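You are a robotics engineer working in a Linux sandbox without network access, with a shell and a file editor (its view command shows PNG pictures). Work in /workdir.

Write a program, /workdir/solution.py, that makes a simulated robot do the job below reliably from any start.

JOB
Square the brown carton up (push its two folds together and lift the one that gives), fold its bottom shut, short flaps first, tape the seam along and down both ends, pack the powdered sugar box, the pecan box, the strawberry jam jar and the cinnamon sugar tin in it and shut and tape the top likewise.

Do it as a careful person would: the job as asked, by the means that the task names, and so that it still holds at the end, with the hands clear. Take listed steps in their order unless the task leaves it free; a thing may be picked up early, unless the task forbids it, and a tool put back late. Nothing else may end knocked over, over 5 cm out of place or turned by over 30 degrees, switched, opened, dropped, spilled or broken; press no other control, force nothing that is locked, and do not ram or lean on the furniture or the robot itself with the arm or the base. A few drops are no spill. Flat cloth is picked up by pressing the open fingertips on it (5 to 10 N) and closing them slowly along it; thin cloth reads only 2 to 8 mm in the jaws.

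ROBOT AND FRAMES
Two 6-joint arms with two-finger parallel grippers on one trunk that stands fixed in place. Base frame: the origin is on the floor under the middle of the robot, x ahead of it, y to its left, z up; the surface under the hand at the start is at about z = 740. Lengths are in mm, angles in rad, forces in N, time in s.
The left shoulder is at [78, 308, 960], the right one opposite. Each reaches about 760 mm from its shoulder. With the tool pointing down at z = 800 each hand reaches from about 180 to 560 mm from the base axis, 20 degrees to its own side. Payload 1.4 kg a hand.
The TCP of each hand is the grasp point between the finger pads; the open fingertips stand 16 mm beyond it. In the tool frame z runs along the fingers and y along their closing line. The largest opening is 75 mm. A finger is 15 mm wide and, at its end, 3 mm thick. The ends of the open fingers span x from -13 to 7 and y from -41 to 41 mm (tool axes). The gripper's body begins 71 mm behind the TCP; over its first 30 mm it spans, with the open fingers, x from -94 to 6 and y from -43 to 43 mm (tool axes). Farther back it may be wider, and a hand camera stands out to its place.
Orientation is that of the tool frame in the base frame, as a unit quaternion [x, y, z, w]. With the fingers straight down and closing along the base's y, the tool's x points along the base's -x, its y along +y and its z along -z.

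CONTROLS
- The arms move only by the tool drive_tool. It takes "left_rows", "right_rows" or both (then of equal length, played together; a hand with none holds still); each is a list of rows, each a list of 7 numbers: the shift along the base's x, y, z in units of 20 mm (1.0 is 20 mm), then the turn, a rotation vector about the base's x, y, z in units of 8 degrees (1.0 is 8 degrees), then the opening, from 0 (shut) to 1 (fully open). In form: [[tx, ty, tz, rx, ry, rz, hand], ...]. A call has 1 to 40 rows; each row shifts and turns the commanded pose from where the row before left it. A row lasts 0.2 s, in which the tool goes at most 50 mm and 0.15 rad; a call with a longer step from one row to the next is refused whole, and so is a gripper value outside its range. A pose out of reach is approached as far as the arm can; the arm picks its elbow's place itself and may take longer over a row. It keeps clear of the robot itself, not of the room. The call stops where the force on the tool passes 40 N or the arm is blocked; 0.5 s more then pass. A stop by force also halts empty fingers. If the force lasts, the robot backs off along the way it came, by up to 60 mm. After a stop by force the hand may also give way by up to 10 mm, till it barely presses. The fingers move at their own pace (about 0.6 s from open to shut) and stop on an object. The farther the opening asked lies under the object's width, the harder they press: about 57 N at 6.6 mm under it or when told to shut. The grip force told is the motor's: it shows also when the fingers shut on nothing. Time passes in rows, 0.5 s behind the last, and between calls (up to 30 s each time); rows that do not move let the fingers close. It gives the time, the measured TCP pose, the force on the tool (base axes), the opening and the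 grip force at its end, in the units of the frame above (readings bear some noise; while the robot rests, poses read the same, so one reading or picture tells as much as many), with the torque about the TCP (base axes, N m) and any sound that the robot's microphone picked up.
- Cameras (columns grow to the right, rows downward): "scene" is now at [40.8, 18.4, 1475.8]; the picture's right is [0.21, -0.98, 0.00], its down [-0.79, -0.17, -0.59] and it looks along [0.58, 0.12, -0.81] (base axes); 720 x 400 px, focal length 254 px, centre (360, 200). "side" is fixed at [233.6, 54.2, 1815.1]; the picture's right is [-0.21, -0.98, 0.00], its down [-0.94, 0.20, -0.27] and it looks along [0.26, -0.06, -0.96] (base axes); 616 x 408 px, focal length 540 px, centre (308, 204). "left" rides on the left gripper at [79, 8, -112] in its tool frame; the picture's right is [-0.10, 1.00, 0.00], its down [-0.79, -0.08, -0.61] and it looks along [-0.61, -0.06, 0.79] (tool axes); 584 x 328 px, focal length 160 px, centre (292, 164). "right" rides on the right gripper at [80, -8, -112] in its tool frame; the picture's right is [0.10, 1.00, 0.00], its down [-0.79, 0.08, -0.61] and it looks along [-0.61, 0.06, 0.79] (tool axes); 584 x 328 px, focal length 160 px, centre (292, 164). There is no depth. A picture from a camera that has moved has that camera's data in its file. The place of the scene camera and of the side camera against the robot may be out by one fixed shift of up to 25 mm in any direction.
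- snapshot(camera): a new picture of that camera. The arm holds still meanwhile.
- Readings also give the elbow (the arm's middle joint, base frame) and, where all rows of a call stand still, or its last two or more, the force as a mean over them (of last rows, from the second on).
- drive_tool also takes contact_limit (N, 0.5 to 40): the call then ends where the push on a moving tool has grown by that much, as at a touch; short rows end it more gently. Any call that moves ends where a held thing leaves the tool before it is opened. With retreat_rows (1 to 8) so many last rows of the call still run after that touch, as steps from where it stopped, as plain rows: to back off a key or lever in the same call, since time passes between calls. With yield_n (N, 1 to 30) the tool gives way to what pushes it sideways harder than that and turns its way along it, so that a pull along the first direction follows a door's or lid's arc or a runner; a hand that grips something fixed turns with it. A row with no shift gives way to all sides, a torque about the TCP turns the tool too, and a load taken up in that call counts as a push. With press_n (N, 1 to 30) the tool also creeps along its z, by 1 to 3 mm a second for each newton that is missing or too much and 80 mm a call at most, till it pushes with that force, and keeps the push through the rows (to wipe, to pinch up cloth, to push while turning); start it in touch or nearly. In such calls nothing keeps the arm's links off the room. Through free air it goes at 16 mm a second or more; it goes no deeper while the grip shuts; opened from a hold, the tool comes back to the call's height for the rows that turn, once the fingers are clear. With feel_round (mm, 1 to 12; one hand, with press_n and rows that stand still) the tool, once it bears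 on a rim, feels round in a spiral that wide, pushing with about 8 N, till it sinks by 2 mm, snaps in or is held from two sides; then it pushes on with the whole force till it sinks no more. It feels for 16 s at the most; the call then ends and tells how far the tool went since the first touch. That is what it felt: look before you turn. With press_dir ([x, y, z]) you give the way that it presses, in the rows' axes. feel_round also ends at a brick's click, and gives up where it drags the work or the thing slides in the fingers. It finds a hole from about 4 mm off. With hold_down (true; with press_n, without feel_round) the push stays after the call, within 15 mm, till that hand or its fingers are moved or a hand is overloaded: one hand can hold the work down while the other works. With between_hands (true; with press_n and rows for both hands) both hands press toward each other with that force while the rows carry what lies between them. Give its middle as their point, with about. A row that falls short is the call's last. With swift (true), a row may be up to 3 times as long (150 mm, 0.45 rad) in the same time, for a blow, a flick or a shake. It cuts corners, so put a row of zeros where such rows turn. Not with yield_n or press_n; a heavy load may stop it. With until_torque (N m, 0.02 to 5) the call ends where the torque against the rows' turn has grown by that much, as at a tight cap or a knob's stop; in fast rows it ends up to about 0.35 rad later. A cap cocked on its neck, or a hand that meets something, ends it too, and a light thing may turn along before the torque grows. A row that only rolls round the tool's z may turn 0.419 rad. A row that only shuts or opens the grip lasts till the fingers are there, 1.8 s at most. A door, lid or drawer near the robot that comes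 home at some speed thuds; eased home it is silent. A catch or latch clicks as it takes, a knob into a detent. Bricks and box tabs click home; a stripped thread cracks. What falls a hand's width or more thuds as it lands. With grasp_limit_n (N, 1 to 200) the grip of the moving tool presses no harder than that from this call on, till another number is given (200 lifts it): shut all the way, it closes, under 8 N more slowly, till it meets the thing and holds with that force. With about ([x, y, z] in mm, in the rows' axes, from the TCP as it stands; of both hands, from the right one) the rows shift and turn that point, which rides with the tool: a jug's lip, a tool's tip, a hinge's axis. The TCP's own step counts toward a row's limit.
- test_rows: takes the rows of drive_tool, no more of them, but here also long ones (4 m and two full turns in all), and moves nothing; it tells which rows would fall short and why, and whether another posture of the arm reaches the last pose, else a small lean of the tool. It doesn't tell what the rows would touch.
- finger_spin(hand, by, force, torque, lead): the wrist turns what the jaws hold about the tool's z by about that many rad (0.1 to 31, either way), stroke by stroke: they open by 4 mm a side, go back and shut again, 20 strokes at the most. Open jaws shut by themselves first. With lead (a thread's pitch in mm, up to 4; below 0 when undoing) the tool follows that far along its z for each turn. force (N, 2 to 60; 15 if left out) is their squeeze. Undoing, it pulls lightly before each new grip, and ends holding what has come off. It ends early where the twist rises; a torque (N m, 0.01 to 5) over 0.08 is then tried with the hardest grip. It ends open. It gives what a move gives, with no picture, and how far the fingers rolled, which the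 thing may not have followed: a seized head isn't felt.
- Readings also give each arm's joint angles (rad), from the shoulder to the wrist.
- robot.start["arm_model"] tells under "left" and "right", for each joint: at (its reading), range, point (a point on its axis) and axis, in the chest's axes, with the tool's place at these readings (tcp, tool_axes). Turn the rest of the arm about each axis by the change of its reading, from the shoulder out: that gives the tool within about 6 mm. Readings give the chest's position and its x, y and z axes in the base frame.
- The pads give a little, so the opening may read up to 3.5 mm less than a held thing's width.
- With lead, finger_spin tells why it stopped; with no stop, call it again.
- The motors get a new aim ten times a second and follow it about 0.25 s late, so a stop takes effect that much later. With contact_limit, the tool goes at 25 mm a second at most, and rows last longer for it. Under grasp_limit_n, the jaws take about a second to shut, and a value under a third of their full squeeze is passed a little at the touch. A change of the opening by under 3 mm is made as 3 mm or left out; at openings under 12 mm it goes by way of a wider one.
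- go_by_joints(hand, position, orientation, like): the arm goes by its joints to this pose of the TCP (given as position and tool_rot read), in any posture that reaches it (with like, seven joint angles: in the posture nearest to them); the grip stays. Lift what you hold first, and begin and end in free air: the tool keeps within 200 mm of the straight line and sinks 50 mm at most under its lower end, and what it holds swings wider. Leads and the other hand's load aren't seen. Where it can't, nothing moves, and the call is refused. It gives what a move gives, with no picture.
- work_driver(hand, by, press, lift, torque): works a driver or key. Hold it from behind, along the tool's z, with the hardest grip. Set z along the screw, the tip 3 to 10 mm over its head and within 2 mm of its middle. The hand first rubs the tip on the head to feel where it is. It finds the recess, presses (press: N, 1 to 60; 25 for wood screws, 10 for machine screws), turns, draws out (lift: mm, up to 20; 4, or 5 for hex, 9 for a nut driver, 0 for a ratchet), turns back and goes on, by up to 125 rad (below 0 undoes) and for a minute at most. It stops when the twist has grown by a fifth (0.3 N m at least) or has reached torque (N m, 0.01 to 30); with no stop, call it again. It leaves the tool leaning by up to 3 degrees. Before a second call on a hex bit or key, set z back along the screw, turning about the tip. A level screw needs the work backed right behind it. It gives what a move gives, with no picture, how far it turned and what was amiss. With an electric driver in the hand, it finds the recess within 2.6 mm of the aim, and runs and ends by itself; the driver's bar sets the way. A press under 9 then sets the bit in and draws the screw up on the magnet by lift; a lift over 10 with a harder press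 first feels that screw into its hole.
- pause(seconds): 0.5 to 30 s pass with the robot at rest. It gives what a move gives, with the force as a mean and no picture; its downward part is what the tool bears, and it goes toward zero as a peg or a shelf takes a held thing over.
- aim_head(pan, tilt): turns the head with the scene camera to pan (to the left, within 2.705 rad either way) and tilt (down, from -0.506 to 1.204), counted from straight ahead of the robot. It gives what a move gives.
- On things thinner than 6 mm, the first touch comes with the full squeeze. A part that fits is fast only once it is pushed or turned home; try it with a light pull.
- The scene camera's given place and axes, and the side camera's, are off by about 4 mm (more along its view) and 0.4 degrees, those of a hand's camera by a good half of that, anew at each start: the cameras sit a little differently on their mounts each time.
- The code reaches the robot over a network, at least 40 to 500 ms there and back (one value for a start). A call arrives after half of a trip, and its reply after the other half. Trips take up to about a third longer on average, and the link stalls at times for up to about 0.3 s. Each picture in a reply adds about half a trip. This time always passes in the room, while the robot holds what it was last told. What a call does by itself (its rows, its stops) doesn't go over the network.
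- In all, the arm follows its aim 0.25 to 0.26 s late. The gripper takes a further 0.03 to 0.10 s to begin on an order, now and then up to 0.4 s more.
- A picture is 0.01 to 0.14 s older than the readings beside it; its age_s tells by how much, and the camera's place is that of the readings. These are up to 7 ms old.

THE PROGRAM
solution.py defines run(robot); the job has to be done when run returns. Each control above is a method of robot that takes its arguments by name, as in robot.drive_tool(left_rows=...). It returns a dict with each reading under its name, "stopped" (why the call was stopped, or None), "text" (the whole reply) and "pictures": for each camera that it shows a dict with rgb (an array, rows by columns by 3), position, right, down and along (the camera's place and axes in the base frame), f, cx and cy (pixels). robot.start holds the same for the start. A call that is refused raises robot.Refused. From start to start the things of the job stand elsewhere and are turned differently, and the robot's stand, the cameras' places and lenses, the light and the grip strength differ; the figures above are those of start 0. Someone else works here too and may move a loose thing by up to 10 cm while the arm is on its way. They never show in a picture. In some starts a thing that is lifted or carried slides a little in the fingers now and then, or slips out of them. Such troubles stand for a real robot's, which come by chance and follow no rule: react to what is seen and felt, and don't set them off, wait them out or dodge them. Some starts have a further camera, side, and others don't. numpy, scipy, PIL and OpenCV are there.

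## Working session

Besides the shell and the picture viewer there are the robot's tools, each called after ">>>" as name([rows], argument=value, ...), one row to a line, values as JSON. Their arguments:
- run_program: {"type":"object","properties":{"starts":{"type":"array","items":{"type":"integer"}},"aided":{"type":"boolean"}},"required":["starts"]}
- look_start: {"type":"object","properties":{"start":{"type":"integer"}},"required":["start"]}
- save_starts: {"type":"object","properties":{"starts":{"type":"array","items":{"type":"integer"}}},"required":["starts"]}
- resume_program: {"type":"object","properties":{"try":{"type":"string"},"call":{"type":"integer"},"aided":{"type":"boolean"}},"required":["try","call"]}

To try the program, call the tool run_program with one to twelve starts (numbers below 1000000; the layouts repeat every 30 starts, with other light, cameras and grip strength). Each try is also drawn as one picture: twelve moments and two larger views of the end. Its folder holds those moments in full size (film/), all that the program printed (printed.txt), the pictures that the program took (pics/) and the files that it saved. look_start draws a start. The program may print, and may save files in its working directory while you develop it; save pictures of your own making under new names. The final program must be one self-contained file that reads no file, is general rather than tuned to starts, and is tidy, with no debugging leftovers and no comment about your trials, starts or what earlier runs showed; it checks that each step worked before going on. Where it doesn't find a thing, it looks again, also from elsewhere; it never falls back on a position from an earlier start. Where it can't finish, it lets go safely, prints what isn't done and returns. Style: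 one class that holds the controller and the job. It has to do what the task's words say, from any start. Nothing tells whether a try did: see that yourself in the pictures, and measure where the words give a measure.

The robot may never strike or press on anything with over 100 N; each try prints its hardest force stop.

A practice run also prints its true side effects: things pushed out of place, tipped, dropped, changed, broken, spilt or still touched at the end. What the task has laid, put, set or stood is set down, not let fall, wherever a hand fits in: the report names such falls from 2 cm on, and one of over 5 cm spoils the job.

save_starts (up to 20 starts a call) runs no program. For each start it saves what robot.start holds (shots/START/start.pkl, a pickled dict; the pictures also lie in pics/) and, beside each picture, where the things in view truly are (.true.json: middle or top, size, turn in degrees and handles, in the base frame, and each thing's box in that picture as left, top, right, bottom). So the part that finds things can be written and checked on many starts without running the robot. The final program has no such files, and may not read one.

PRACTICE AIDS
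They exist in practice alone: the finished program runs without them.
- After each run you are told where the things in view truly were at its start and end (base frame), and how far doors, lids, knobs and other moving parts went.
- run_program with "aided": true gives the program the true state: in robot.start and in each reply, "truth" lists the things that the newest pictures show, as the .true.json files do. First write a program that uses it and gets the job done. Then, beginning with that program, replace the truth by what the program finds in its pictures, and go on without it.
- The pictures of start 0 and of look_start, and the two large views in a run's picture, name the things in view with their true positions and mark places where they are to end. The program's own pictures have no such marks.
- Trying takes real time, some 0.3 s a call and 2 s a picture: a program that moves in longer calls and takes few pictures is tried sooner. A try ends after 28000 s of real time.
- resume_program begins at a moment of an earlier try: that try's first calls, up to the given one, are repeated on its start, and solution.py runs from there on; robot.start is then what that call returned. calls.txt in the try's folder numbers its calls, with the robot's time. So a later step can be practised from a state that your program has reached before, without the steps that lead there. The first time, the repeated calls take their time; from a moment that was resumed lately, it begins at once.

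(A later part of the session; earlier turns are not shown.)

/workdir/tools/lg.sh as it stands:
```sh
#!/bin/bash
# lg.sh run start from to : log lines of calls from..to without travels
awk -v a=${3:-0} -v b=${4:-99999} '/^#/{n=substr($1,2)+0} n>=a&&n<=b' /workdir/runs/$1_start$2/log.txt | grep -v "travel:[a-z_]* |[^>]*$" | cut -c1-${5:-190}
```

```bash
cd /workdir; cat src/z_main.py; cat src/f_tape.py; cat dev/aid.py
```

```text
    # ------------------------------------------------------------------ the job

    def choose_spot(self):
        """The work spot: in reach of both hands, with room for the carton to turn beside the tray."""
        for y in range(-225, -266, -10):
            foot = vec(435 + (y + 225) / 4, y, TABLE)
            if self.gaps(foot[None], [self.thing_block(self.tray)])[0] > 145:
                break
        self.spot = Record(foot=foot, yaw=atan2(y - 300, foot[0] - 60) - 6.5)

    def withdraw(self, hand):
        """Draws a hand back out of the work; it keeps what it carries, but lets go of anything else."""
        arm, rot = self.arm[hand], self.pose(hand)[1]
        if arm.cargo and self.width(hand) < 12:
            self.load(hand)
            for thing in (*self.things, self.gun):
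                if thing.held == hand:
                    thing.held, thing.foot = None, vec(*self.pose(hand)[0][:2], TABLE)
        if np.linalg.norm(self.aim(hand).point - self.aside(hand).point) > 30:
            if not arm.cargo and self.width(hand) > arm.grip + .8:
                self.go(rows=4, **{hand: way(self.where(hand), rot, arm.at, min(OPEN, self.width(hand) + 20), ZERO)})
            self.let_go(**{hand: UP * 70 if arm.cargo else UP * 10 - rot[:, 2] * 100})

    def back_off(self):
        """Takes both hands aside after trouble; what lies where is then in doubt."""
        self.lost += 1
        for move, *hand in ((self.withdraw, 'right'), (self.withdraw, 'left'), (self.park, 'left'),
                            (self.return_gun,), (self.park, 'right'), (self.park, *HANDS)):
            try:
                move(*hand)
            except Trouble as trouble:
                print('While backing off:', trouble)

    def goals(self):
        """The job in its order: what is to be done, whether it is, the step toward it, and how often to take it."""
        def closing(end, name):
            return [(f'fold the short {name} flaps', lambda: self.sealed > end or not self.open_shorts(),
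                     self.fold_next_short, 8),
                    (f'fold the long {name} flaps', lambda: self.sealed > end or self.carton.taped, self.shut_flaps, 5),
                    (f'tape the {name}', lambda: self.sealed > end, self.tape_further, 10)]

        return [('find the things', lambda: self.spot, self.survey, 1),
                ('find the carton again', lambda: not self.lost, self.find_again, 40),
                ('measure the hands', lambda: self.calibrated, self.calibrate, 4),
                ('lay the tape gun ready', lambda: self.gun.rest, self.ready_gun, 8),
                ('square the carton up', lambda: self.carton.hinge or self.carton.shear > 76, self.square_up, 8),
                ('stand the carton up', lambda: self.sealed or self.carton.hinge, self.stand_up, 4),
                *closing(0, 'bottom'),
                ('turn the carton over', lambda: self.carton.hinge == HINGE_UPRIGHT, self.turn_over, 5),
                ('pack the things', lambda: all(thing.done for thing in self.things), self.pack, 24),
                *closing(1, 'top'),
                ('put the tape gun back', lambda: self.gun.done, self.put_gun_back, 4)]

    def take_step(self, name, step):
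        try:
            step()
        except (Trouble, self.robot.Refused) as trouble:
            print(f'Trouble with "{name}": {trouble}')
            if self.spot:
                self.back_off()

    def give_up(self, undone):
        """Sets down what the hands hold, and tells what is left to do."""
        for thing in self.things:
            if thing.held:
                self.take_step(f'set the {thing.name} down', lambda: self.relay(thing))
        if self.gun.home is not None:
            self.take_step('put the tape gun back', lambda: (self.return_gun(), self.put_gun_back()))
        print('Not done:', '; '.join(undone))

    def work(self):
        """Takes the step toward the first goal that is not met, again and again."""
        goals = self.goals()
        attempts = [0] * len(goals)
        while (k := next((k for k, goal in enumerate(goals) if not goal[1]()), None)) is not None:
            name, _, step, most = goals[k]
            if attempts[k] == most:
                return self.give_up([name] + [goal[0] for goal in goals[k + 1:] if not self.spot or not goal[1]()])
            self.attempt = attempts[k]
            attempts[k] += 1
            self.take_step(name, step)
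        print('The carton is packed, and taped at both ends.')


def run(robot):
    Packer(robot).work()

    # ------------------------------------------------------------------ taping

    def on_gun(self, up, grip):
        """The right hand round the tape gun's handle, or so far over it."""
        gun, axes = self.gun, rot_z(self.gun.yaw)
        return way(gun.foot + axes @ gun.hold.point + vec(-.08, .08, 1) * up, axes @ gun.hold.rot, grip=grip, force=ZERO)

    def aim_at_gun(self, hold):
        """Sets the hold, turned on the handle as far as the arm needs to reach it; the jaws will turn the gun along."""
        def option(turn):
            self.gun.hold = changed(hold, rot=rot_z(turn) @ hold.rot)
            return self.gun.hold, [self.on_gun(70, OPEN)]

        self.gun.hold = self.choose('right', map(option, (0, -6, -12, -18, -24)), enough=9)[1]

    def take_gun(self, hold, lift):
        gun = self.gun
        self.aim_at_gun(hold)
        self.travel('right', self.on_gun(70, OPEN))
        self.look_at(gun, 'right')
        self.aim_at_gun(hold)
        self.go(12, right=[self.on_gun(70, OPEN), self.on_gun(40, OPEN)])
        if self.look_at(gun, 'right') > 25:
            raise Trouble('the tape gun has been moved')
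        self.go(10, right=[self.on_gun(38, OPEN), self.on_gun(0, OPEN)])
        if gun.home is None:
            gun.home = self.arm['right'].q - self.arm['right'].offset
        self.go(rows=5, right=way(grip=0), squeeze=200)
        if abs(self.width('right') - 22) > 6:
            raise Trouble('the right fingers have missed the tape gun')
        gun.held, gun.hold = 'right', hold
        gun.foot, gun.yaw = self.gun_place(self.aim('right').point, self.aim('right').rot, hold)
        axes = rot_z(gun.yaw)
        self.load('right', [block(gun.foot, axes, *part) for part in GUN_PARTS], (4.5, gun.foot + axes @ vec(20, -5, 25)))
        self.go(12, right=self.on_gun(lift, 0))

    @staticmethod
    def gun_place(point, rot, hold):
        """Where the gun lies (foot, yaw) when the tool has this pose on it."""
        yaw = atan2(*(rot @ hold.rot.T)[1::-1, 0])
        return vec(*(point - rot_z(yaw) @ hold.point)[:2], TABLE), yaw

    def set_gun(self, place, lift):
        """Carries the gun to a place (foot, yaw) at this height, and sets it down."""
        self.gun.foot, self.gun.yaw = place
        if np.linalg.norm(self.aim('right').point - self.on_gun(lift, 0).point) > 190:
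            self.travel('right', self.on_gun(130, 0), 30)
        self.go(12, right=[self.on_gun(lift, 0), self.on_gun(8, 0)])
        self.settle('right')
        self.go(3, right=self.on_gun(-2, 0))
        self.load('right')
        self.gun.held = None
        self.go(rows=3, right=self.on_gun(0, 0))
        self.go(rows=4, right=way(grip=OPEN))
        self.go(15, right=self.on_gun(110, OPEN))

    def move_gun(self, place):
        """Lays the gun elsewhere. For this the hand takes it the other way round, which turns its wrist less."""
        if not self.gun.held:
            self.take_gun(MOVING_HOLD, 30)
        self.set_gun(place, 30)

    def ready_gun(self):
        """Lays the gun clear of the work and turned so that the wrist can take it for taping."""
        x, y = self.gun.foot[:2]
        y = np.clip(np.clip(self.tray.foot[1] - 730, -715, -595), y - 150, y)
        foot = vec(min(np.clip(x, 470, 530), self.edge + 225, y + 1170), y, TABLE)
        rest = foot, atan2(foot[1] + 260, foot[0] - 100) + 62
        self.move_gun(rest)
        self.gun.rest = rest
        self.park('right')
        self.look()

    def fetch_gun(self):
        if not self.gun.held:
            self.take_gun(TAPING_HOLD, 130)

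    def return_gun(self):
        if self.gun.held and self.gun.rest:
            self.set_gun(self.gun.rest, 40)

    def put_gun_back(self):
        """Lays the gun where the arm first took it."""
        self.move_gun(self.gun_place(*self.forward('right', self.gun.home + self.arm['right'].offset)[:2], MOVING_HOLD))
        if self.look_at(self.gun, 'right') > 25:
            raise Trouble('the tape gun does not lie in its place')
        self.park(*HANDS)
        self.gun.done = True

    def on_seam(self, x, z, lean, push=0., press=0.):
        """The gun's roller in the seam's plane, z above the shut flaps, the handle leaning to the right."""
        axes, hold = frame(self.along(0, -1, 0), self.along(-sin(lean), 0, -cos(lean))), self.gun.hold
        return way(self.at(x, self.veer + .6 * press, self.carton.hinge + 6 + z), axes @ hold.rot, (ROLLER - hold.point) @ hold.rot, 0,
                   self.along(push, 0, -press))

    def backstop(self, out=0., push=0.):
        """The left fingertips on the left end wall, across from the roller."""
        return way(self.at(-104 - out, 0, self.carton.hinge - 22), self.tool(0, 62, 180), TIP, 0,
                   self.along(push, 0, 0))

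    def roll(self, pace, *stops, **others):
        """Takes the roller through stops in the seam's plane, and then measures where it has got to."""
        self.go(pace, right=[self.on_seam(*stop) for stop in stops], **others)
        self.look('right')
        self.veer = np.clip(self.veer - .7 * (self.where('right') - self.carton.foot) @ self.along(0, 1, 0), -9, 9)

    def bring_gun(self, *stop, **others):
        """Brings the roller to a stop, with a new grip on the gun if it has turned in the fingers."""
        self.veer = 0
        for last in (False, True):
            self.fetch_gun()
            if np.linalg.norm(self.aim('right').point - self.on_seam(*stop).point) > 45:
                self.travel('right', self.on_seam(*stop), 30)
            if self.check_hold() < 14 or last:
                return self.line_up(right=self.on_seam(*stop), **others)
            self.return_gun()

    def roll_seam(self, end, harder=0):
        """Rolls tape from the seam's right end; starts farther out, or presses harder, till it shows there."""
        self.look()
        x, press = 84 if self.tape_shows('scene', [93])[0] else 95, 6.5 + harder
        for _ in range(4):
            self.bring_gun(x, 34, 5)
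            self.roll(3, (x, 11, 5), (x, 11, 5, 0, press))
            if self.where('right')[2] < TABLE + self.carton.hinge + 6:
                raise Trouble('the roller has slipped off the carton')
            self.roll(4, (x, 11, 5, -1, press), ((x + end) / 2, 11, 5, -1, press))
            self.go(4, right=self.on_seam(end, 11, 5, -1, press))
            self.go(8, right=[self.on_seam(end, 11, 5), self.on_seam(end, 45, 5), self.on_seam(125, 60, 5)])
            self.look()
            inner, outer = self.tape_shows('scene', (76, 93))
            if inner and outer:
                return
            x, press, end = (x + 5, press, 60) if inner else (84 if outer else x, min(11, press + 2), end)
        raise Trouble('no tape shows on the end of the seam')

    def roll_end(self, harder):
        """Rolls tape down the right end wall while the left hand backs the carton."""
        push = 6 + harder
        self.bring_gun(145, -14, 10, left=self.backstop(40))
        self.roll(5, (122, -14, 10), left=self.backstop(7))
        self.go(3, right=self.on_seam(115, -14, 10), left=self.backstop())
        self.roll(4, (115, -14, 10, -push / 2), (115, -14, 10, -push),
                  left=[self.backstop(0, push / 2), self.backstop(0, push)])
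        self.roll(3, (115, -10, 10, -push), (115, -30, 10, -push, 1))
        self.go(3, right=self.on_seam(115, -46, 10, -push, 1))
        self.go(5, right=[self.on_seam(116, -44, 10), self.on_seam(135, -40, 10)], left=[self.backstop(), self.backstop(15)])
        self.go(12, right=[self.on_seam(135, 30, 7), self.on_seam(125, 60, 5)], left=self.backstop(60))

    def inspect_tape(self):
        """Whether there is tape on the left end, the seam's left and right part, and the right end."""
        options = ((None, [way(self.at(x, 55, self.carton.hinge + z), self.tool(heading, tilt, heading + 180), grip=OPEN)])
                   for z, x, heading, tilt in product((-15, 15), (200, 185), (120, 100, 80), (22, 30, 38)))
        self.park('left')
        self.travel('right', self.choose('right', options, self.room(), 0, 25)[2][0])
        self.look('right')
        seam = self.tape_shows('scene', np.linspace(-93, 93, 12))
        return (self.tape_shows('scene', end=-1).all(), seam[:6].all(), seam[6:].all(),
                self.tape_shows('right', end=1).all())

    def tape_further(self):
        """Tapes what is bare on the right; when all is taped there, first turns the carton half round."""
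        end = seam = False
        if not self.gun.held or self.astray(30, 9):
            self.return_gun()
            self.centre_shut()
            left_end, left, seam, end = self.inspect_tape()
            if left_end and left and seam and end:
                self.sealed, self.folded = self.sealed + 1, []
                return
            if seam and end:
                self.bring_to_spot(1)
                self.centre_shut()
                end, seam = left_end, left
        harder = max(0, self.attempt - 1) % 3 * 1.5
        if not end:
            self.roll_end(harder)
        if not seam:
            self.roll_seam(-15, harder)
        self.return_gun()


# ======================= practice harness (never part of the final program)
import pickle, glob, sys, time, os, json
np.set_printoptions(precision=0, suppress=True, linewidth=200)
CFG = dict(stop=None, pics=True, vision=False)
NAMES = {'powdered sugar box': 'sugar', 'pecan box': 'pecan', 'strawberry jam jar': 'jar', 'cinnamon sugar tin': 'tin'}
def true_carton(T, th0=2.):
    """R, O (front wall centre), theta, flap angles by true name"""
    th = th0
    for k, f in (('left wall', lambda v: v), ('right wall', lambda v: v), ('back wall', lambda v: 180 - v)):
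        if k in T: th = f(T[k]['now']); break
    u = vec(cos(th), 0, sin(th)); n = vec(-sin(th), 0, cos(th))
    W = {'front': vec(0, 0, 0), 'left': vec(-100, 0, 1.9) + 70 * u + 1.9 * n, 'right': vec(100, 0, 1.9) + 70 * u - 1.9 * n, 'back': vec(0, 0, 3.8) + 140 * u}
    M = []; Q = []
    if 'carton' in T and T['carton']['size'][2] < 10: M.append(vec(0, 0, 0)); Q.append(T['carton']['centre'])
    for w, c in W.items():
        if w + ' wall' in T: M.append(c); Q.append(T[w + ' wall']['centre'])
        for e, s in (('bottom', -1), ('top', 1)):
            t = T.get(f'{w} {e} flap')
            if t: M.append(c + vec(0, s * (55.6 if w in ('front', 'back') else 51.8), 0)); Q.append(t['pivot'])
    if len(M) < 3: return None
    M = np.array(M); Q = np.array(Q, float)
    if np.linalg.svd(M - M.mean(0))[1][1] < 20: return None
    R = Rotation.align_vectors(Q - Q.mean(0), M - M.mean(0))[0].as_matrix(); O = Q.mean(0) - R @ M.mean(0)
    return dict(R=R, O=O, th=th, c=O + R @ (vec(0, 0, 1.9) + 70 * u), W={w: O + R @ c for w, c in W.items()}, fl={k[:-5]: t['now'] for k, t in T.items() if 'flap' in k})
def as_record(t, old=None):
    R, th = t['R'], t['th']
    if abs(R[2, 1]) > .7:
        X = R[:, 0] * np.sign(R[:, 0] @ rot_z(old.yaw if old is not None else -80)[:, 0]); yaw = atan2(X[1], X[0]); C = rot_z(yaw); end = 'top' if R[2, 1] > 0 else 'bottom'
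        loc = {w: C.T @ (p - t['c']) for w, p in t['W'].items()}
        who = dict(left=min(loc, key=lambda w: loc[w][0]), right=max(loc, key=lambda w: loc[w][0]), near=min(loc, key=lambda w: loc[w][1]), far=max(loc, key=lambda w: loc[w][1]))
        d = loc[who['far']] - loc[who['near']]
        fl = {k: t['fl'].get(f'{w} {end}', old.flaps[k] if old is not None and old.hinge else 0) for k, w in who.items()}
        return Record(foot=vec(*t['c'][:2], TABLE), yaw=yaw, shear=atan2(d[1], d[0]), hinge=HINGE_INVERTED if t['c'][2] > 835 else HINGE_UPRIGHT, flaps=fl)
    X = R[:, 0] * np.sign(-R[1, 0]); low = min(('front', 'back'), key=lambda w: t['W'][w][2])
    return Record(foot=vec(*t['W'][low][:2], TABLE), yaw=atan2(X[1], X[0]), shear=th, hinge=0, flaps={})
class Dev(Packer):
    def __init__(s, robot):
        super().__init__(robot); s.n = 0; s.th = 2.; s.t0 = time.time(); s.current = ''; s.tried = {}; s.c0 = time.process_time()
        if robot.start['t'] > 0:
            for f in sorted(glob.glob('/workdir/runs/*/marks.json'), reverse=True):
                hit = [m for m in json.load(open(f)) if -.01 < robot.start['t'] - m[0] < 31 and np.abs(vec(*m[1], *m[2]) - vec(*robot.start['left_position'], *robot.start['right_position'])).max() < 3]
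                if hit: s.__dict__.update(pickle.load(open(f[:-10] + f'state{hit[-1][3]}.pkl', 'rb'))); break
            else: raise SystemExit(f'no state {robot.start["t"]} {robot.start["left_position"]} {robot.start["right_position"]}')
        s.logf = open('log.txt', 'w'); s.marks = []; s.shots = []; s.truths = robot.start.get('truth') or []; s.out = []
        if CFG.get('fresh', True): s.tried = {}
    def log(s, *a): print(*a, file=s.logf, flush=True)
    def truth(s): return {t['name'].replace('brown carton ', '').replace('brown ', ''): t for t in s.truths}
    def state(s):
        t = true_carton(s.truth(), s.th)
        if not t: return ''
        s.th = t['th']; r = as_record(t); R = t['R']; tilt = max(min(abs(R[2, i]), np.sqrt(max(0, 1 - R[2, i] ** 2))) for i in range(3))
        fl = ' '.join(f"{k[0]}{k.split()[1][0].upper()}={v:.0f}" for k, v in sorted(t['fl'].items(), key=lambda x: x[0].split()[::-1]) if abs(v) > 2.5 and not (abs(v - 90) < 1.5 and (s.sealed and 'bottom' in k or s.carton and s.carton.taped)))
        return f"| c {t['c'][0]:.0f},{t['c'][1]:.0f},{t['c'][2] - 740:.0f} yaw {r.yaw:.0f} th {r.shear:.0f} " + (f"up {np.round(R[2] * 100).astype(int).tolist()} ".replace(' ', '') + ' ' if tilt > .03 else '') + fl
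    def felt(s, h):
        a = s.arm[h]; q = s.joints(h); qc = s.solve(h, *a.command)[0] + a.offset; f, sag = s.lag(h, q, np.radians(a.push) * STIFFNESS)
        tau = STIFFNESS * np.radians(qc - q - a.trim - a.slack * f - sag)
        if a.weight: tau = tau - s.torques(h, q, UP * a.weight[0], a.weight[1])
        J = np.array([s.torques(h, q, e, a.at) for e in LEVEL]); W = 1 / (STIFFNESS * np.radians(f))
        return np.linalg.lstsq((J * W).T, tau * W, rcond=None)[0]
    def true_roller(s):
        g = s.truth().get('red tape gun'); t = true_carton(s.truth(), s.th)
        if not (g and s.gun.held and t): return ''
        G = s.gun_in_hand(s.gun.hold)[1]; u = unit(vec(*g['handles'][0]) - g['centre']); u0 = unit(vec(-94, -17, 0))
        G = Rotation.align_vectors([u, G[:, 2]], [u0, UP], [10, 1])[0].as_matrix(); c = as_record(t, s.carton)
        return 'R' + I(rot_z(c.yaw).T @ (g['centre'] + G @ (ROLLER - vec(0, 0, 29)) - c.foot) - UP * (c.hinge + 6)) + ' '
    def rel(s, h): return I(rot_z(s.carton.yaw).T @ (s.where(h) - s.carton.foot) - UP * (s.carton.hinge + 6) * (s.gun.held == h)) if s.carton else I(s.where(h))
    def call(s, control, **kw):
        r = super().call(control, **kw); s.n += 1
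        if r.get('truth') is not None: s.truths = r['truth']
        f = sys._getframe(1)
        while f.f_code.co_name in ('play', 'go', 'step', 'call', 'picture', 'between', 'roll', 'look', '<listcomp>'): f = f.f_back
        who = f.f_code.co_name + (':' + f.f_back.f_code.co_name if f.f_code.co_name in ('travel', 'settle', 'park', 'line_up', 'let_go') else f':{f.f_lineno - f.f_code.co_firstlineno}')
        if control == 'snapshot':
            s.shots.append(dict(n=s.n, cam=kw['camera'], who=who, step=s.current, truth=s.truth(), pic={k: v for k, v in r['pictures'][kw['camera']].items() if k != 'rgb'}, head=s.reply.get('head pan, tilt'),
                                state=pickle.dumps({k: getattr(s, k) for k in ('arm', 'carton', 'gun', 'things', 'tray', 'scene_error', 'doubt', 'sealed', 'edge', 'spot')}), reply={k: v for k, v in s.reply.items() if k not in ('pictures', 'truth', 'text', 'arm_model')}))
        if control == 'drive_tool':
            C = rot_z(s.carton.yaw) if s.carton else LEVEL; o = ''
            for h in HANDS:
                if h + '_rows' in kw and not who.startswith('travel') or r['stopped']: o += f"{h[0]}{s.rel(h)} e{I(C.T @ (s.where(h) - s.aim(h).point))} F{I(C.T @ s.felt(h))} w{s.width(h):.0f} "
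            if o: o += s.true_roller()
            for k, v in NAMES.items():
                t = s.truth().get(k)
                if t and k == getattr(s, 'packing', '') and 'pack' in s.current: o += f"{v}{I(C.T @ (vec(*t['centre']) - s.carton.foot))} h{t['foot_top_z'][0] - 740:.0f},{t['foot_top_z'][1] - t['foot_top_z'][0]:.0f} "
            extra = [l[:170] for l in r['text'].split('\n') if not l.startswith(('t:', 'left_', 'right_', 'chest', 'head', 'left joints', 'right joints', 'stop'))] + ([r['stopped'][:110]] if r['stopped'] else [])
            if not who.startswith(('settle', 'line_up', 'travel')) or extra or who.startswith('travel') and CFG.get('travels'): s.log(f"#{s.n} {who} {o}{s.state()}", *[' >>' + e for e in extra if e])
        return r
    def measure(s, *a, **k):
        v, s.fits = super().measure(*a, **k); return v, s.fits
    def look(s, *hands, **k):
        before = {h: s.where(h) for h in hands}; out = super().look(*hands, **k); s.nl = 0; c = s.carton; t = true_carton(s.truth(), s.th); C = rot_z(c.yaw)
        o = f'  #{s.n} look ' + ' '.join(f'{n[0]}{100 * f.share:.0f}' for n, f in s.fits.items()) + ' ' + ''.join(f'{h[0]}{s.rel(h)}d{I(C.T @ (s.where(h) - before[h]))} ' for h in hands) + s.true_roller()
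        if t:
            r = as_record(t, c); o += f'err{I([*(C.T @ (c.foot - r.foot))[:2], wrap(c.yaw - r.yaw, 180), c.shear - r.shear])} ' + ('WRONG SHAPE ' if r.hinge != c.hinge else '')
            if c.hinge and r.hinge: o += ' '.join(f'{n[0]}={c.flaps[n]:.0f}/{r.flaps[n]:.0f}' for n in SIDES if abs(c.flaps[n] - r.flaps[n]) > 7 or n in k.get('flaps', ()))
        else: o += f'c{I([*c.foot[:2], c.yaw, c.shear, c.hinge])} {I(c.flaps.values())}'
        s.log(o); return out
    def thing_err(s, thing):
        t = s.truth().get(thing.name.replace('tape', 'red tape'))
        return t and thing.foot is not None and [*(thing.foot[:2] - t['centre'][:2]), wrap(thing.yaw - t['yaw'], thing.period or .01)]
    def find(s, view, thing, *a):
        ok = super().find(view, thing, *a); e = s.thing_err(thing)
        if view.name != 'scene' or not ok or e and np.linalg.norm(e[:2]) > 18: s.log(f'  #{s.n} find {view.name[0]} {thing.name[:5]} {ok}', I(e) if e else '')
        return ok
    def look_at(s, thing, hand):
        b = s.where(hand)
        try: d = super().look_at(thing, hand)
        finally: e = s.thing_err(thing); s.log(f'  #{s.n} look_at {thing.name[:5]} {hand[0]}{100 * s.fits[hand].share:.0f}/{s.fits[hand].points} d{I(s.where(hand) - b)}', I(e) if e else '')
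        return d
    def calibrate(s):
        super().calibrate(); s.log('   scene', I(s.scene_error[:3]), 'offsets', *[s.arm[h].offset.round(1).tolist() for h in HANDS])
    def check_hold(s):
        a = super().check_hold(); s.log(f'  #{s.n} hold', I(s.gun.hold.point - TAPING_HOLD.point), I(turn_of(s.gun.hold.rot @ TAPING_HOLD.rot.T))); return a
    def tape_shows(s, *a, **k):
        t = super().tape_shows(*a, **k); s.log('   tape', a[0], k, ''.join('.#'[int(x)] for x in t)); return t
    def mark(s):
        st = {k: v for k, v in s.__dict__.items() if k not in ('robot', 'reply', 'logf', 'marks', 'shots', 'truths', 'shapes', 't0', 'c0', 'out', 'views', 'fits')}
        pickle.dump(st, open(f'state{s.n}.pkl', 'wb')); r = s.reply
        s.marks.append([r['t'], list(r['left_position']), list(r['right_position']), s.n]); json.dump(s.marks, open('marks.json', 'w'))
    def choose(s, hand, options, *a, **k):
        b = super().choose(hand, options, *a, **k); f = sys._getframe(1)
        if not any(k in g.f_code.co_name for g in (f, f.f_back) for k in ('rate_', 'better_', 'relay_', 'choose_thing')) and b[0] < 9: s.log(f'   {f.f_code.co_name} {b[0]:.0f} {b[1]}')
        return b
    def choose_thing(s, things):
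        b = super().choose_thing(things); s.packing = b[0].name; s.log('   chosen', b[0].name, I(b[0].foot), b[1], b[3] and I(b[3].foot), 'of', len(things)); return b
    def back_off(s):
        s.log('!! TROUBLE', sys.exc_info()[1]); s.troubles = getattr(s, 'troubles', 0) + 1; s.out[-1] += '!'; super().back_off()
    def take_step(s, name, step):
        if CFG['stop'] and CFG['stop'] in name or getattr(s, 'troubles', 0) > CFG.get('bad', 7): raise StopIteration
        s.current = name; s.log(f'== {name} {s.attempt} (call {s.n})'); w = name.split(); s.out.append(f"{w[0][:2]}{w[2][:2] if len(w) > 2 else ''}@{s.n}")
        super().take_step(name, step); s.mark()
    def work(s):
        s.troubles = 0
        try: super().work()
        except StopIteration: pass
        finally: pickle.dump(s.shots, open('shots.pkl', 'wb')); print(*s.out, f'end@{s.n} real {time.time() - s.t0:.0f}s cpu {time.process_time() - s.c0:.0f}', s.state())
def I(v): return '(' + ','.join(str(int(round(x))) for x in v) + ')'
def run(robot): Dev(robot).work()
```

```bash
cd /workdir; cat src/a_head.py | sed -n 1,250p
```

```text
"""Squares a flat carton, folds and tapes its bottom, packs four things, and shuts and tapes its top.

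Lengths are in mm, angles in degrees and forces in N, all in the robot's base frame. In the
carton's own frame X runs along its length to the right, Y away from the robot and z up.
"""
import math
from functools import reduce
from itertools import product
from types import SimpleNamespace as Record

import cv2
import numpy as np
from scipy.linalg import block_diag
from scipy.ndimage import map_coordinates
from scipy.spatial.transform import Rotation


class Trouble(Exception):
    """A step has not gone as it should."""


def vec(*parts):
    return np.array(parts, float)


def unit(v):
    return np.asarray(v, float) / np.linalg.norm(v)


def sin(angle):
    return math.sin(math.radians(angle))


def cos(angle):
    return math.cos(math.radians(angle))


def atan2(y, x):
    return math.degrees(math.atan2(y, x))


def wrap(angle, period=360):
    return (angle + period / 2) % period - period / 2


def rot_x(a):
    return np.array([[1, 0, 0], [0, cos(a), -sin(a)], [0, sin(a), cos(a)]])


def rot_y(a):
    return np.array([[cos(a), 0, sin(a)], [0, 1, 0], [-sin(a), 0, cos(a)]])


def rot_z(a):
    return np.array([[cos(a), -sin(a), 0], [sin(a), cos(a), 0], [0, 0, 1]])


def turn_of(rot):
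    """The rotation vector of a matrix, in degrees."""
    return np.degrees(Rotation.from_matrix(rot).as_rotvec())


def turned(turn):
    """The matrix of a rotation vector in degrees."""
    return Rotation.from_rotvec(np.radians(turn)).as_matrix()


def frame(z, x):
    """Axes with the given z, and x as near to the given one as can be."""
    z = unit(z)
    x = unit(x - z * (x @ z))
    return np.column_stack([x, np.cross(z, x), z])


def tool(heading, tilt, camera):
    """Fingers down, the camera toward one heading, then the tips swung by tilt toward another."""
    return rot_z(heading) @ rot_y(-tilt) @ rot_z(camera - heading) @ np.diag([1., -1, -1])


def way(point=None, rot=None, at=(0, 0, 0), grip=None, force=None):
    """A waypoint: the tool's own point `at` comes to `point` and pushes there with `force`.

    What is left out stays as it was.
    """
    return Record(point=point, rot=rot, at=vec(*at), grip=grip, force=force)


def changed(record, **changes):
    return Record(**{**vars(record), **changes})


def moved(w, shift=0, **changes):
    return changed(w, **{'point': w.point + shift, **changes})


def block(origin, rot, low, high):
    """A solid box as (middle, axes, half sizes)."""
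    low, high = vec(*low), vec(*high)
    return origin + rot @ (low + high) / 2, rot, np.abs(high - low) / 2


def edge_points(middle, axes, half):
    """Points along the edges of a box."""
    grid = np.array(list(product(*(np.linspace(-h, h, math.ceil(h / 9) + 1) for h in half))))
    return middle + grid[(np.abs(grid) >= half - 1e-6).sum(1) >= 2] @ axes.T


def box_plates(middle, axes, half):
    """The faces of a box. A plate is its middle, two half sides, and whether it is round and whether printed."""
    sides = axes.T * half[:, None]
    return np.array([(middle + sign * sides[k], sides[k - 1], sides[k - 2], ZERO)
                     for k in range(3) for sign in (1, -1)])


def disc_plates(middle, radius, printed=False):
    """A level disc."""
    return np.array([(middle, (radius, 0, 0), (0, radius, 0), (1, printed, 0))], float)


def can_plates(foot, radius, height):
    """The side and the top of an upright cylinder."""
    side = np.array([((radius * .99, 0, height / 2), (0, radius * .197, 0), (0, 0, height / 2), ZERO)])
    return np.vstack([disc_plates(foot + UP * height, radius),
                      *(placed(side, foot, rot_z(angle)) for angle in np.arange(0, 360, 22.5))])


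def placed(plates, origin, axes):
    """Plates that are given in a frame with this origin and these axes."""
    result = plates.copy()
    result[:, :3] = plates[:, :3] @ axes.T
    result[:, 0] += origin
    return result


def shifted(plates, pivot, move):
    """Plates turned about a pivot and shifted; the move is a shift and a rotation vector."""
    rot = turned(move[3:])
    return placed(plates, pivot - rot @ pivot + move[:3], rot)


def tube_plates(middle, axes, shear, upper, lower, flat):
    """The carton's outer faces: four walls round the z of the axes, the flaps, and a flat one's slits."""
    x, y, z = axes.T
    slant, right, corner = x * cos(shear) + y * sin(shear), x * sin(shear) - y * cos(shear), CARD * sin(shear)
    walls = dict(left=(-100 * x, -right, slant, 70, 54.5), right=(100 * x, right, slant, 70, 54.5),
                 near=(-70 * slant, -y, x, 100, 56.5), far=(70 * slant, y, x, 100, 56.5))
    plates = [(middle + place + out * CARD, side * (half + corner), z * high, ZERO)
              for place, out, side, half, high in walls.values()]
    for sign, flaps in ((1, upper), (-1, lower)):
        for name, (place, out, side, half, high) in walls.items():
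            reach = (sign * z * cos(flaps[name]) - out * sin(flaps[name])) * (high + 14.5) / 2
            plates.append((middle + place + out * CARD + sign * z * high + reach, side * half, reach, ZERO))
        if flat:
            plates.append((middle - 100 * x + 70 * slant + y * (CARD + .3) + sign * z * 91, x * 2, z * 35, (0, 1, 0)))
    return np.array(plates)


def first_hit(plates, origin, rays):
    """How far along each ray the nearest plate lies, and which one it is."""
    sides = np.stack([plates[:, 1], plates[:, 2], np.cross(plates[:, 1], plates[:, 2])], 2)
    dual = np.linalg.inv(sides)
    start, run = dual @ (origin - plates[:, 0])[:, :, None], dual @ rays.T
    far = -start[:, 2] / (run[:, 2] + 1e-15)
    a, b = (np.abs(start[:, k] + far * run[:, k]) for k in (0, 1))
    inside = np.where(plates[:, 3, :1] > 0, np.hypot(a, b), np.maximum(a, b)) <= 1
    far = np.where(inside & (far > 12), far, 1e6)
    return far.min(0), far.argmin(0)


UP, ZERO, LEVEL = vec(0, 0, 1), vec(0, 0, 0), np.eye(3)
TABLE = 740.
HANDS = ('left', 'right')

# The arms: joint ranges, joint stiffness (N m/rad), the tool's axes at the wrist, the fingertips.
LOW, HIGH = vec(-148, -88, 2, -88, -88, -118), vec(148, 118, 168, 88, 88, 118)
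LOWEST_AIM = LOW + vec(1, 1, 16, .5, .5, .5)
STIFFNESS = vec(80, 80, 80, 10, 10, 10)
FARTHEST_LEAD = 100.
FLANGE = rot_y(90)
TIP = vec(-3, 0, 16)
OPEN = 75.

# The carton between its creases, its card, its flaps' creases above the table, its shear when flat.
LENGTH, WIDTH, FLAP, CARD = 204., 144., 71.5, 3.8
HINGE_INVERTED, HINGE_UPRIGHT = 178.5, 109.
FLAT = 2
SIDES = ('left', 'right', 'near', 'far')
STRAIGHT, SHUT = dict.fromkeys(SIDES, 0), dict.fromkeys(SIDES, 90)

# The tape gun as it lies, x along its handle toward the roller: its parts and the roller's middle.
GUN_PARTS = (((-153, -28, 16), (-20, -6, 42)), ((-21, -46, 0), (87, 62, 58)),
             ((87, -63, 0), (154, -22, 58)))
ROLLER = vec(143, -52, 29)

# Its red handle and core, and the tool's pose on the handle for taping and for just moving it.
GUN_RED = np.vstack([box_plates(*block(ZERO, LEVEL, (-153, -28, 14), (-27, -7, 44))),
                     disc_plates(vec(33, 8, 54), 37.5)])
TAPING_HOLD = way(vec(-50, -17, 29), rot_y(-22) @ frame(-UP, vec(1, 0, 0)))
MOVING_HOLD = way(vec(-68, -17, 29), tool(0, 42, 180))

# Blends of log red, green and blue in which things stand out from whatever is round them.
TINTS = dict(card=(-.4, -.4, -.2), blue=(-.6, 0, .6), green=(-.6, 1, -.4), red=(1, -1, 0), white=(-.5, -.2, .7),
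             tape=(.7, 0, -.7))
BROWN, ANY_COLOUR = 'card tape', 'card tape red'

# Things by name: size, the radius of a round one's label, the tints of its face and edges, the turns to search.
THINGS = {'powdered sugar box': ((50, 80, 36), 0, 'blue', ANY_COLOUR, 180),
          'pecan box': ((48, 76, 32), 0, 'green', ANY_COLOUR, 180),
          'strawberry jam jar': ((50, 50, 44), 19, 'white', ANY_COLOUR, 0),
          'cinnamon sugar tin': ((55, 55, 40), 22.5, 'red', ANY_COLOUR, 0),
          'tray': ((202, 202, 10), 0, 'white', 'white', 90),
          'tape gun': ((307, 125, 58), 0, 'red', 'red', 180)}

# The head's pan and tilt (rad) for the work, and for looking elsewhere.
GLANCES = ((-.25, .95), (.25, 1.1), (-.6, .8))

# Edges: how many directions are told apart, the slope of a faint one, and the grey level lost in grain.
DIRECTIONS, FAINT, DARK = 12, .012, 50

# How far off the scene camera's pose and the joints' zeros may be, and a hand besides that.
SCENE_DOUBT, JOINT_DOUBT = (15, 15, 15, .4, .4, .4), (.8, .8, 1.2, 2, 2, 3.5)
HAND_DOUBT = vec(3, 3, 3, .9, .9, .9)


class Packer:
    """The controller of both arms, the cameras' measurements and the job."""

    def __init__(self, robot):
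        self.robot = robot
        self.reply = robot.start
        self.arm = {}
        for hand, side in zip(HANDS, (1, -1)):
            arm = self.arm[hand] = Record(
                side=side, base=vec(*self.reply['chest position']) + vec(60, 300 * side, 0),
                grip=min(OPEN, self.reply[hand + '_grip_width']), at=ZERO, bias=ZERO, offset=np.zeros(6),
                weight=None, cargo=[], outline=[], trim=np.zeros(6))
            self.take_over(hand)
        self.scene_error = np.zeros(6)
        self.doubt = np.diag(np.square(SCENE_DOUBT + JOINT_DOUBT * 2))
        *self.things, self.tray, self.gun = (
            Record(name=name, size=vec(*size), disc=disc, tint=tint, edges=edges, period=period, foot=None, yaw=0,
                   held=None, done=False, grasp=None, relay=None)
            for name, (size, disc, tint, edges, period) in THINGS.items())
        for thing, end in zip(self.things, (-1, 1, -1, 1)):
            thing.end = end
        self.gun.home = self.gun.rest = self.gun.hold = None
        self.edge = self.carton = self.spot = None
        self.shapes, self.views, self.folded = {}, {}, []
        self.calibrated = False
        self.sealed = self.attempt = self.lost = self.veer = 0
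```

```bash
cd /workdir; tools/lg.sh 095 54 0 75 200
```

```text
== find the things 0 (call 0)
#1 survey:4 l(301,389,971) e(0,0,1) F(0,0,-1) w75 | c 449,-319,6 yaw -92 th 2 
#2 survey:4 r(309,-244,971) e(-2,0,1) F(0,0,0) w75 | c 449,-319,6 yaw -92 th 2 
#3 survey:5 l(331,440,991) e(1,0,1) F(0,0,0) w75 r(397,-541,960) e(-3,-1,0) F(0,0,1) w75 | c 449,-319,6 yaw -92 th 2 
  #5 find s pecan True (19,-5,1)
  #5 find s cinna True (19,-3,0)
  #5 find s tape  True (25,-20,1)
== measure the hands 0 (call 5)
  #8 look s71 r68 r(77,-16,138)d(5,10,9) err(6,14,0,0) 
  #11 look s71 r63 r(67,-28,127)d(-1,0,-3) err(5,13,0,0) 
  #15 look s67 l62 l(4,-59,128)d(4,0,-5) err(5,13,0,0) 
  #17 look s71 err(4,13,0,0) 
   scene (3,0,-18) offsets [-0.3, 0.5, -0.2, -0.6, 0.8, 2.9] [-0.7, -0.0, -1.5, 0.2, 1.2, -0.6]
== lay the tape gun ready 0 (call 17)
  #21 look_at tape  r73/51 d(3,0,1) (16,-9,1)
#22 take_gun:6 r(345,4,69) e(0,2,0) F(0,-1,2) w75 | c 449,-319,6 yaw -92 th 2 
  #23 look_at tape  r62/60 d(0,0,-1) (16,-7,1)
#24 take_gun:9 r(348,8,29) e(0,2,0) F(0,-1,1) w75 | c 449,-319,6 yaw -92 th 2 
#25 take_gun:12 r(351,10,30) e(3,4,1) F(-1,-1,1) w22 | c 449,-319,6 yaw -92 th 2 
#26 take_gun:19 r(348,10,64) e(2,6,11) F(0,-1,0) w22 R(342,215,60) | c 449,-319,6 yaw -92 th 2 
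#27 set_gun:5 r(489,-57,29) e(-2,1,-2) F(0,0,0) w22 R(476,154,25) | c 449,-319,8 yaw -92 th 2 
#31 set_gun:7 r(499,-53,30) e(7,4,9) F(0,0,0) w22 R(484,157,28) | c 449,-319,8 yaw -92 th 2 
#32 set_gun:10 r(499,-54,34) e(7,3,5) F(-1,-1,1) w22 | c 449,-319,8 yaw -92 th 2 
#33 set_gun:11 r(487,-60,28) e(-5,-3,-1) F(0,0,1) w75 | c 449,-319,8 yaw -92 th 2 
#34 set_gun:12 r(484,-67,140) e(0,0,1) F(0,0,1) w75 | c 449,-319,8 yaw -92 th 2 
  #36 look s70 err(4,12,0,0) 
== square the carton up 0 (call 36)
   choose_backstop -7 None
   choose_pinch 8 (25, -15, 20)
   choose_backstop -7 None
   choose_backstop -6 None
   choose_backstop -5 None
   choose_backstop -5 None
   choose_backstop -4 None
   choose_pinch -6 (25, -15, 20)
   choose_backstop -7 None
   choose_backstop -7 None
   choose_backstop -7 None
   choose_backstop -5 None
   choose_backstop -0 None
   choose_pinch -11 (37, -50, 20)
   choose_pinch -2 (25, -15, 20)
   choose_backstop -7 None
   choose_backstop -7 None
   choose_backstop -7 None
   choose_backstop -7 None
   choose_backstop -2 None
   choose_backstop -3 None
   choose_backstop -7 None
   choose_backstop 1 None
   choose_pusher -4 (24, 115, 6)
   choose_backstop -4 None
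   choose_backstop 1 None
   choose_pinch -6 (25, -15, 20)
   choose_backstop 3 None
   choose_pusher -10 (24, 115, 6)
   choose_backstop -5 None
   choose_backstop -7 None
   choose_backstop 3 None
   choose_pinch -11 (30, -35, 20)
   choose_pinch -11 (37, -50, 20)
   choose_pinch -2 (25, -15, 20)
   choose_backstop -2 None
   choose_backstop 3 None
   choose_pusher -11 (24, 115, 6)
   choose_backstop -7 None
   choose_backstop -4 None
   choose_backstop 5 None
   choose_pusher -10 (24, 115, 6)
   choose_backstop 3 None
   choose_pusher -4 (24, 115, 6)
   choose_backstop 4 None
   choose_pusher -21 (24, 115, 6)
   choose_backstop 3 None
   choose_backstop 6 None
   choose_pusher 7 (24, 115, 6)
   choose_pinch -11 (37, -50, 20)
   choose_pinch -2 (25, -15, 20)
   choose_pinch 8 (25, -15, 20)
   choose_backstop 5 None
   choose_backstop -6 None
   choose_backstop -6 None
   choose_backstop -7 None
   choose_backstop -2 None
   choose_backstop 1 None
   choose_backstop 9 None
   choose_pinch -11 (30, -35, 20)
   choose_pinch -11 (37, -50, 20)
   choose_pinch -2 (25, -15, 20)
   choose_pinch 7 (30, -35, 20)
   choose_backstop 6 None
   choose_backstop 7 None
   choose_backstop 6 None
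   choose_backstop -7 None
   choose_backstop -2 None
   choose_pusher 7 (24, 115, 6)
   choose_backstop -3 None
   choose_backstop 3 None
   choose_backstop -4 None
   choose_backstop 2 None
   choose_backstop -2 None
   choose_pinch -11 (30, -35, 20)
   choose_pinch -11 (37, -50, 20)
   choose_pinch -2 (25, -15, 20)
   choose_pinch 6 (25, -15, 14)
   choose_pinch 5 (30, -35, 14)
   choose_backstop -7 None
   choose_backstop -2 None
   choose_backstop -0 None
   choose_backstop -2 None
   choose_backstop 3 None
   choose_backstop 3 None
   choose_backstop 3 None
   choose_backstop 9 None
   choose_backstop -11 None
   choose_backstop 4 None
   choose_backstop -11 None
   choose_backstop 8 None
   choose_backstop -24 None
   choose_pinch -11 (37, -50, 20)
   choose_pinch 6 (25, -15, 20)
  #45 look s70 l67 r67 l(-58,-17,45)d(-1,7,0) r(151,-21,48)d(2,3,2) err(6,11,-1,0) 
#47 slide_flat:14 l(37,-99,9) e(-11,-2,3) F(-25,-17,28) w0 r(224,-78,16) e(-29,19,10) F(8,-4,-28) w0 | c 439,-392,7 yaw -123 th 2 up[-4,0,100]   >>stopped in row 25 (left hand): the force on the tool 
!! TROUBLE stopped in row 25 (left hand): the force on the tool passed its limit at 40 N 
#48 let_go:withdraw r(221,-77,126) e(-2,1,0) F(1,0,-1) w0 | c 439,-391,6 yaw -123 th 2 
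#49 let_go:withdraw l(-23,-149,82) e(-3,-2,-3) F(-1,-1,2) w0 | c 439,-391,6 yaw -123 th 2 
== find the carton again 0 (call 51)
  #52 look s65 err(-1,12,0,0) 
  #52 find s tape  True (53,-92,-80)
== lay the tape gun ready 1 (call 52)
  #57 look_at tape  r18/59 d(-2,-3,2) (53,-92,-80)
!! TROUBLE the tape gun is not where it was
#58 let_go:withdraw r(316,133,182) e(-1,0,1) F(0,0,0) w75 | c 439,-391,6 yaw -123 th 2 
== find the carton again 1 (call 59)
  #60 look s65 err(-1,12,0,0) 
  #60 find s tape  False (53,-92,-80)
  #61 find r tape  True (15,-14,0)
== lay the tape gun ready 2 (call 61)
  #66 look_at tape  r73/53 d(2,-2,4) (13,-8,1)
#67 take_gun:6 r(394,139,68) e(-2,0,-1) F(0,0,0) w75 | c 439,-391,6 yaw -123 th 2 
  #70 look_at tape  r56/62 d(-1,0,-2) (13,-7,1)
#71 take_gun:9 r(396,141,26) e(0,-2,-3) F(0,0,0) w75 | c 439,-391,6 yaw -123 th 2 
#72 take_gun:12 r(397,145,27) e(1,2,-2) F(0,-1,1) w22 | c 439,-391,6 yaw -123 th 2 
#73 take_gun:19 r(397,145,62) e(2,5,9) F(0,-1,0) w22 R(271,317,63) | c 439,-391,6 yaw -123 th 2 
#74 set_gun:5 r(403,136,32) e(-3,3,1) F(0,-2,2) w22 R(282,313,34) | c 439,-391,6 yaw -123 th 2 
```

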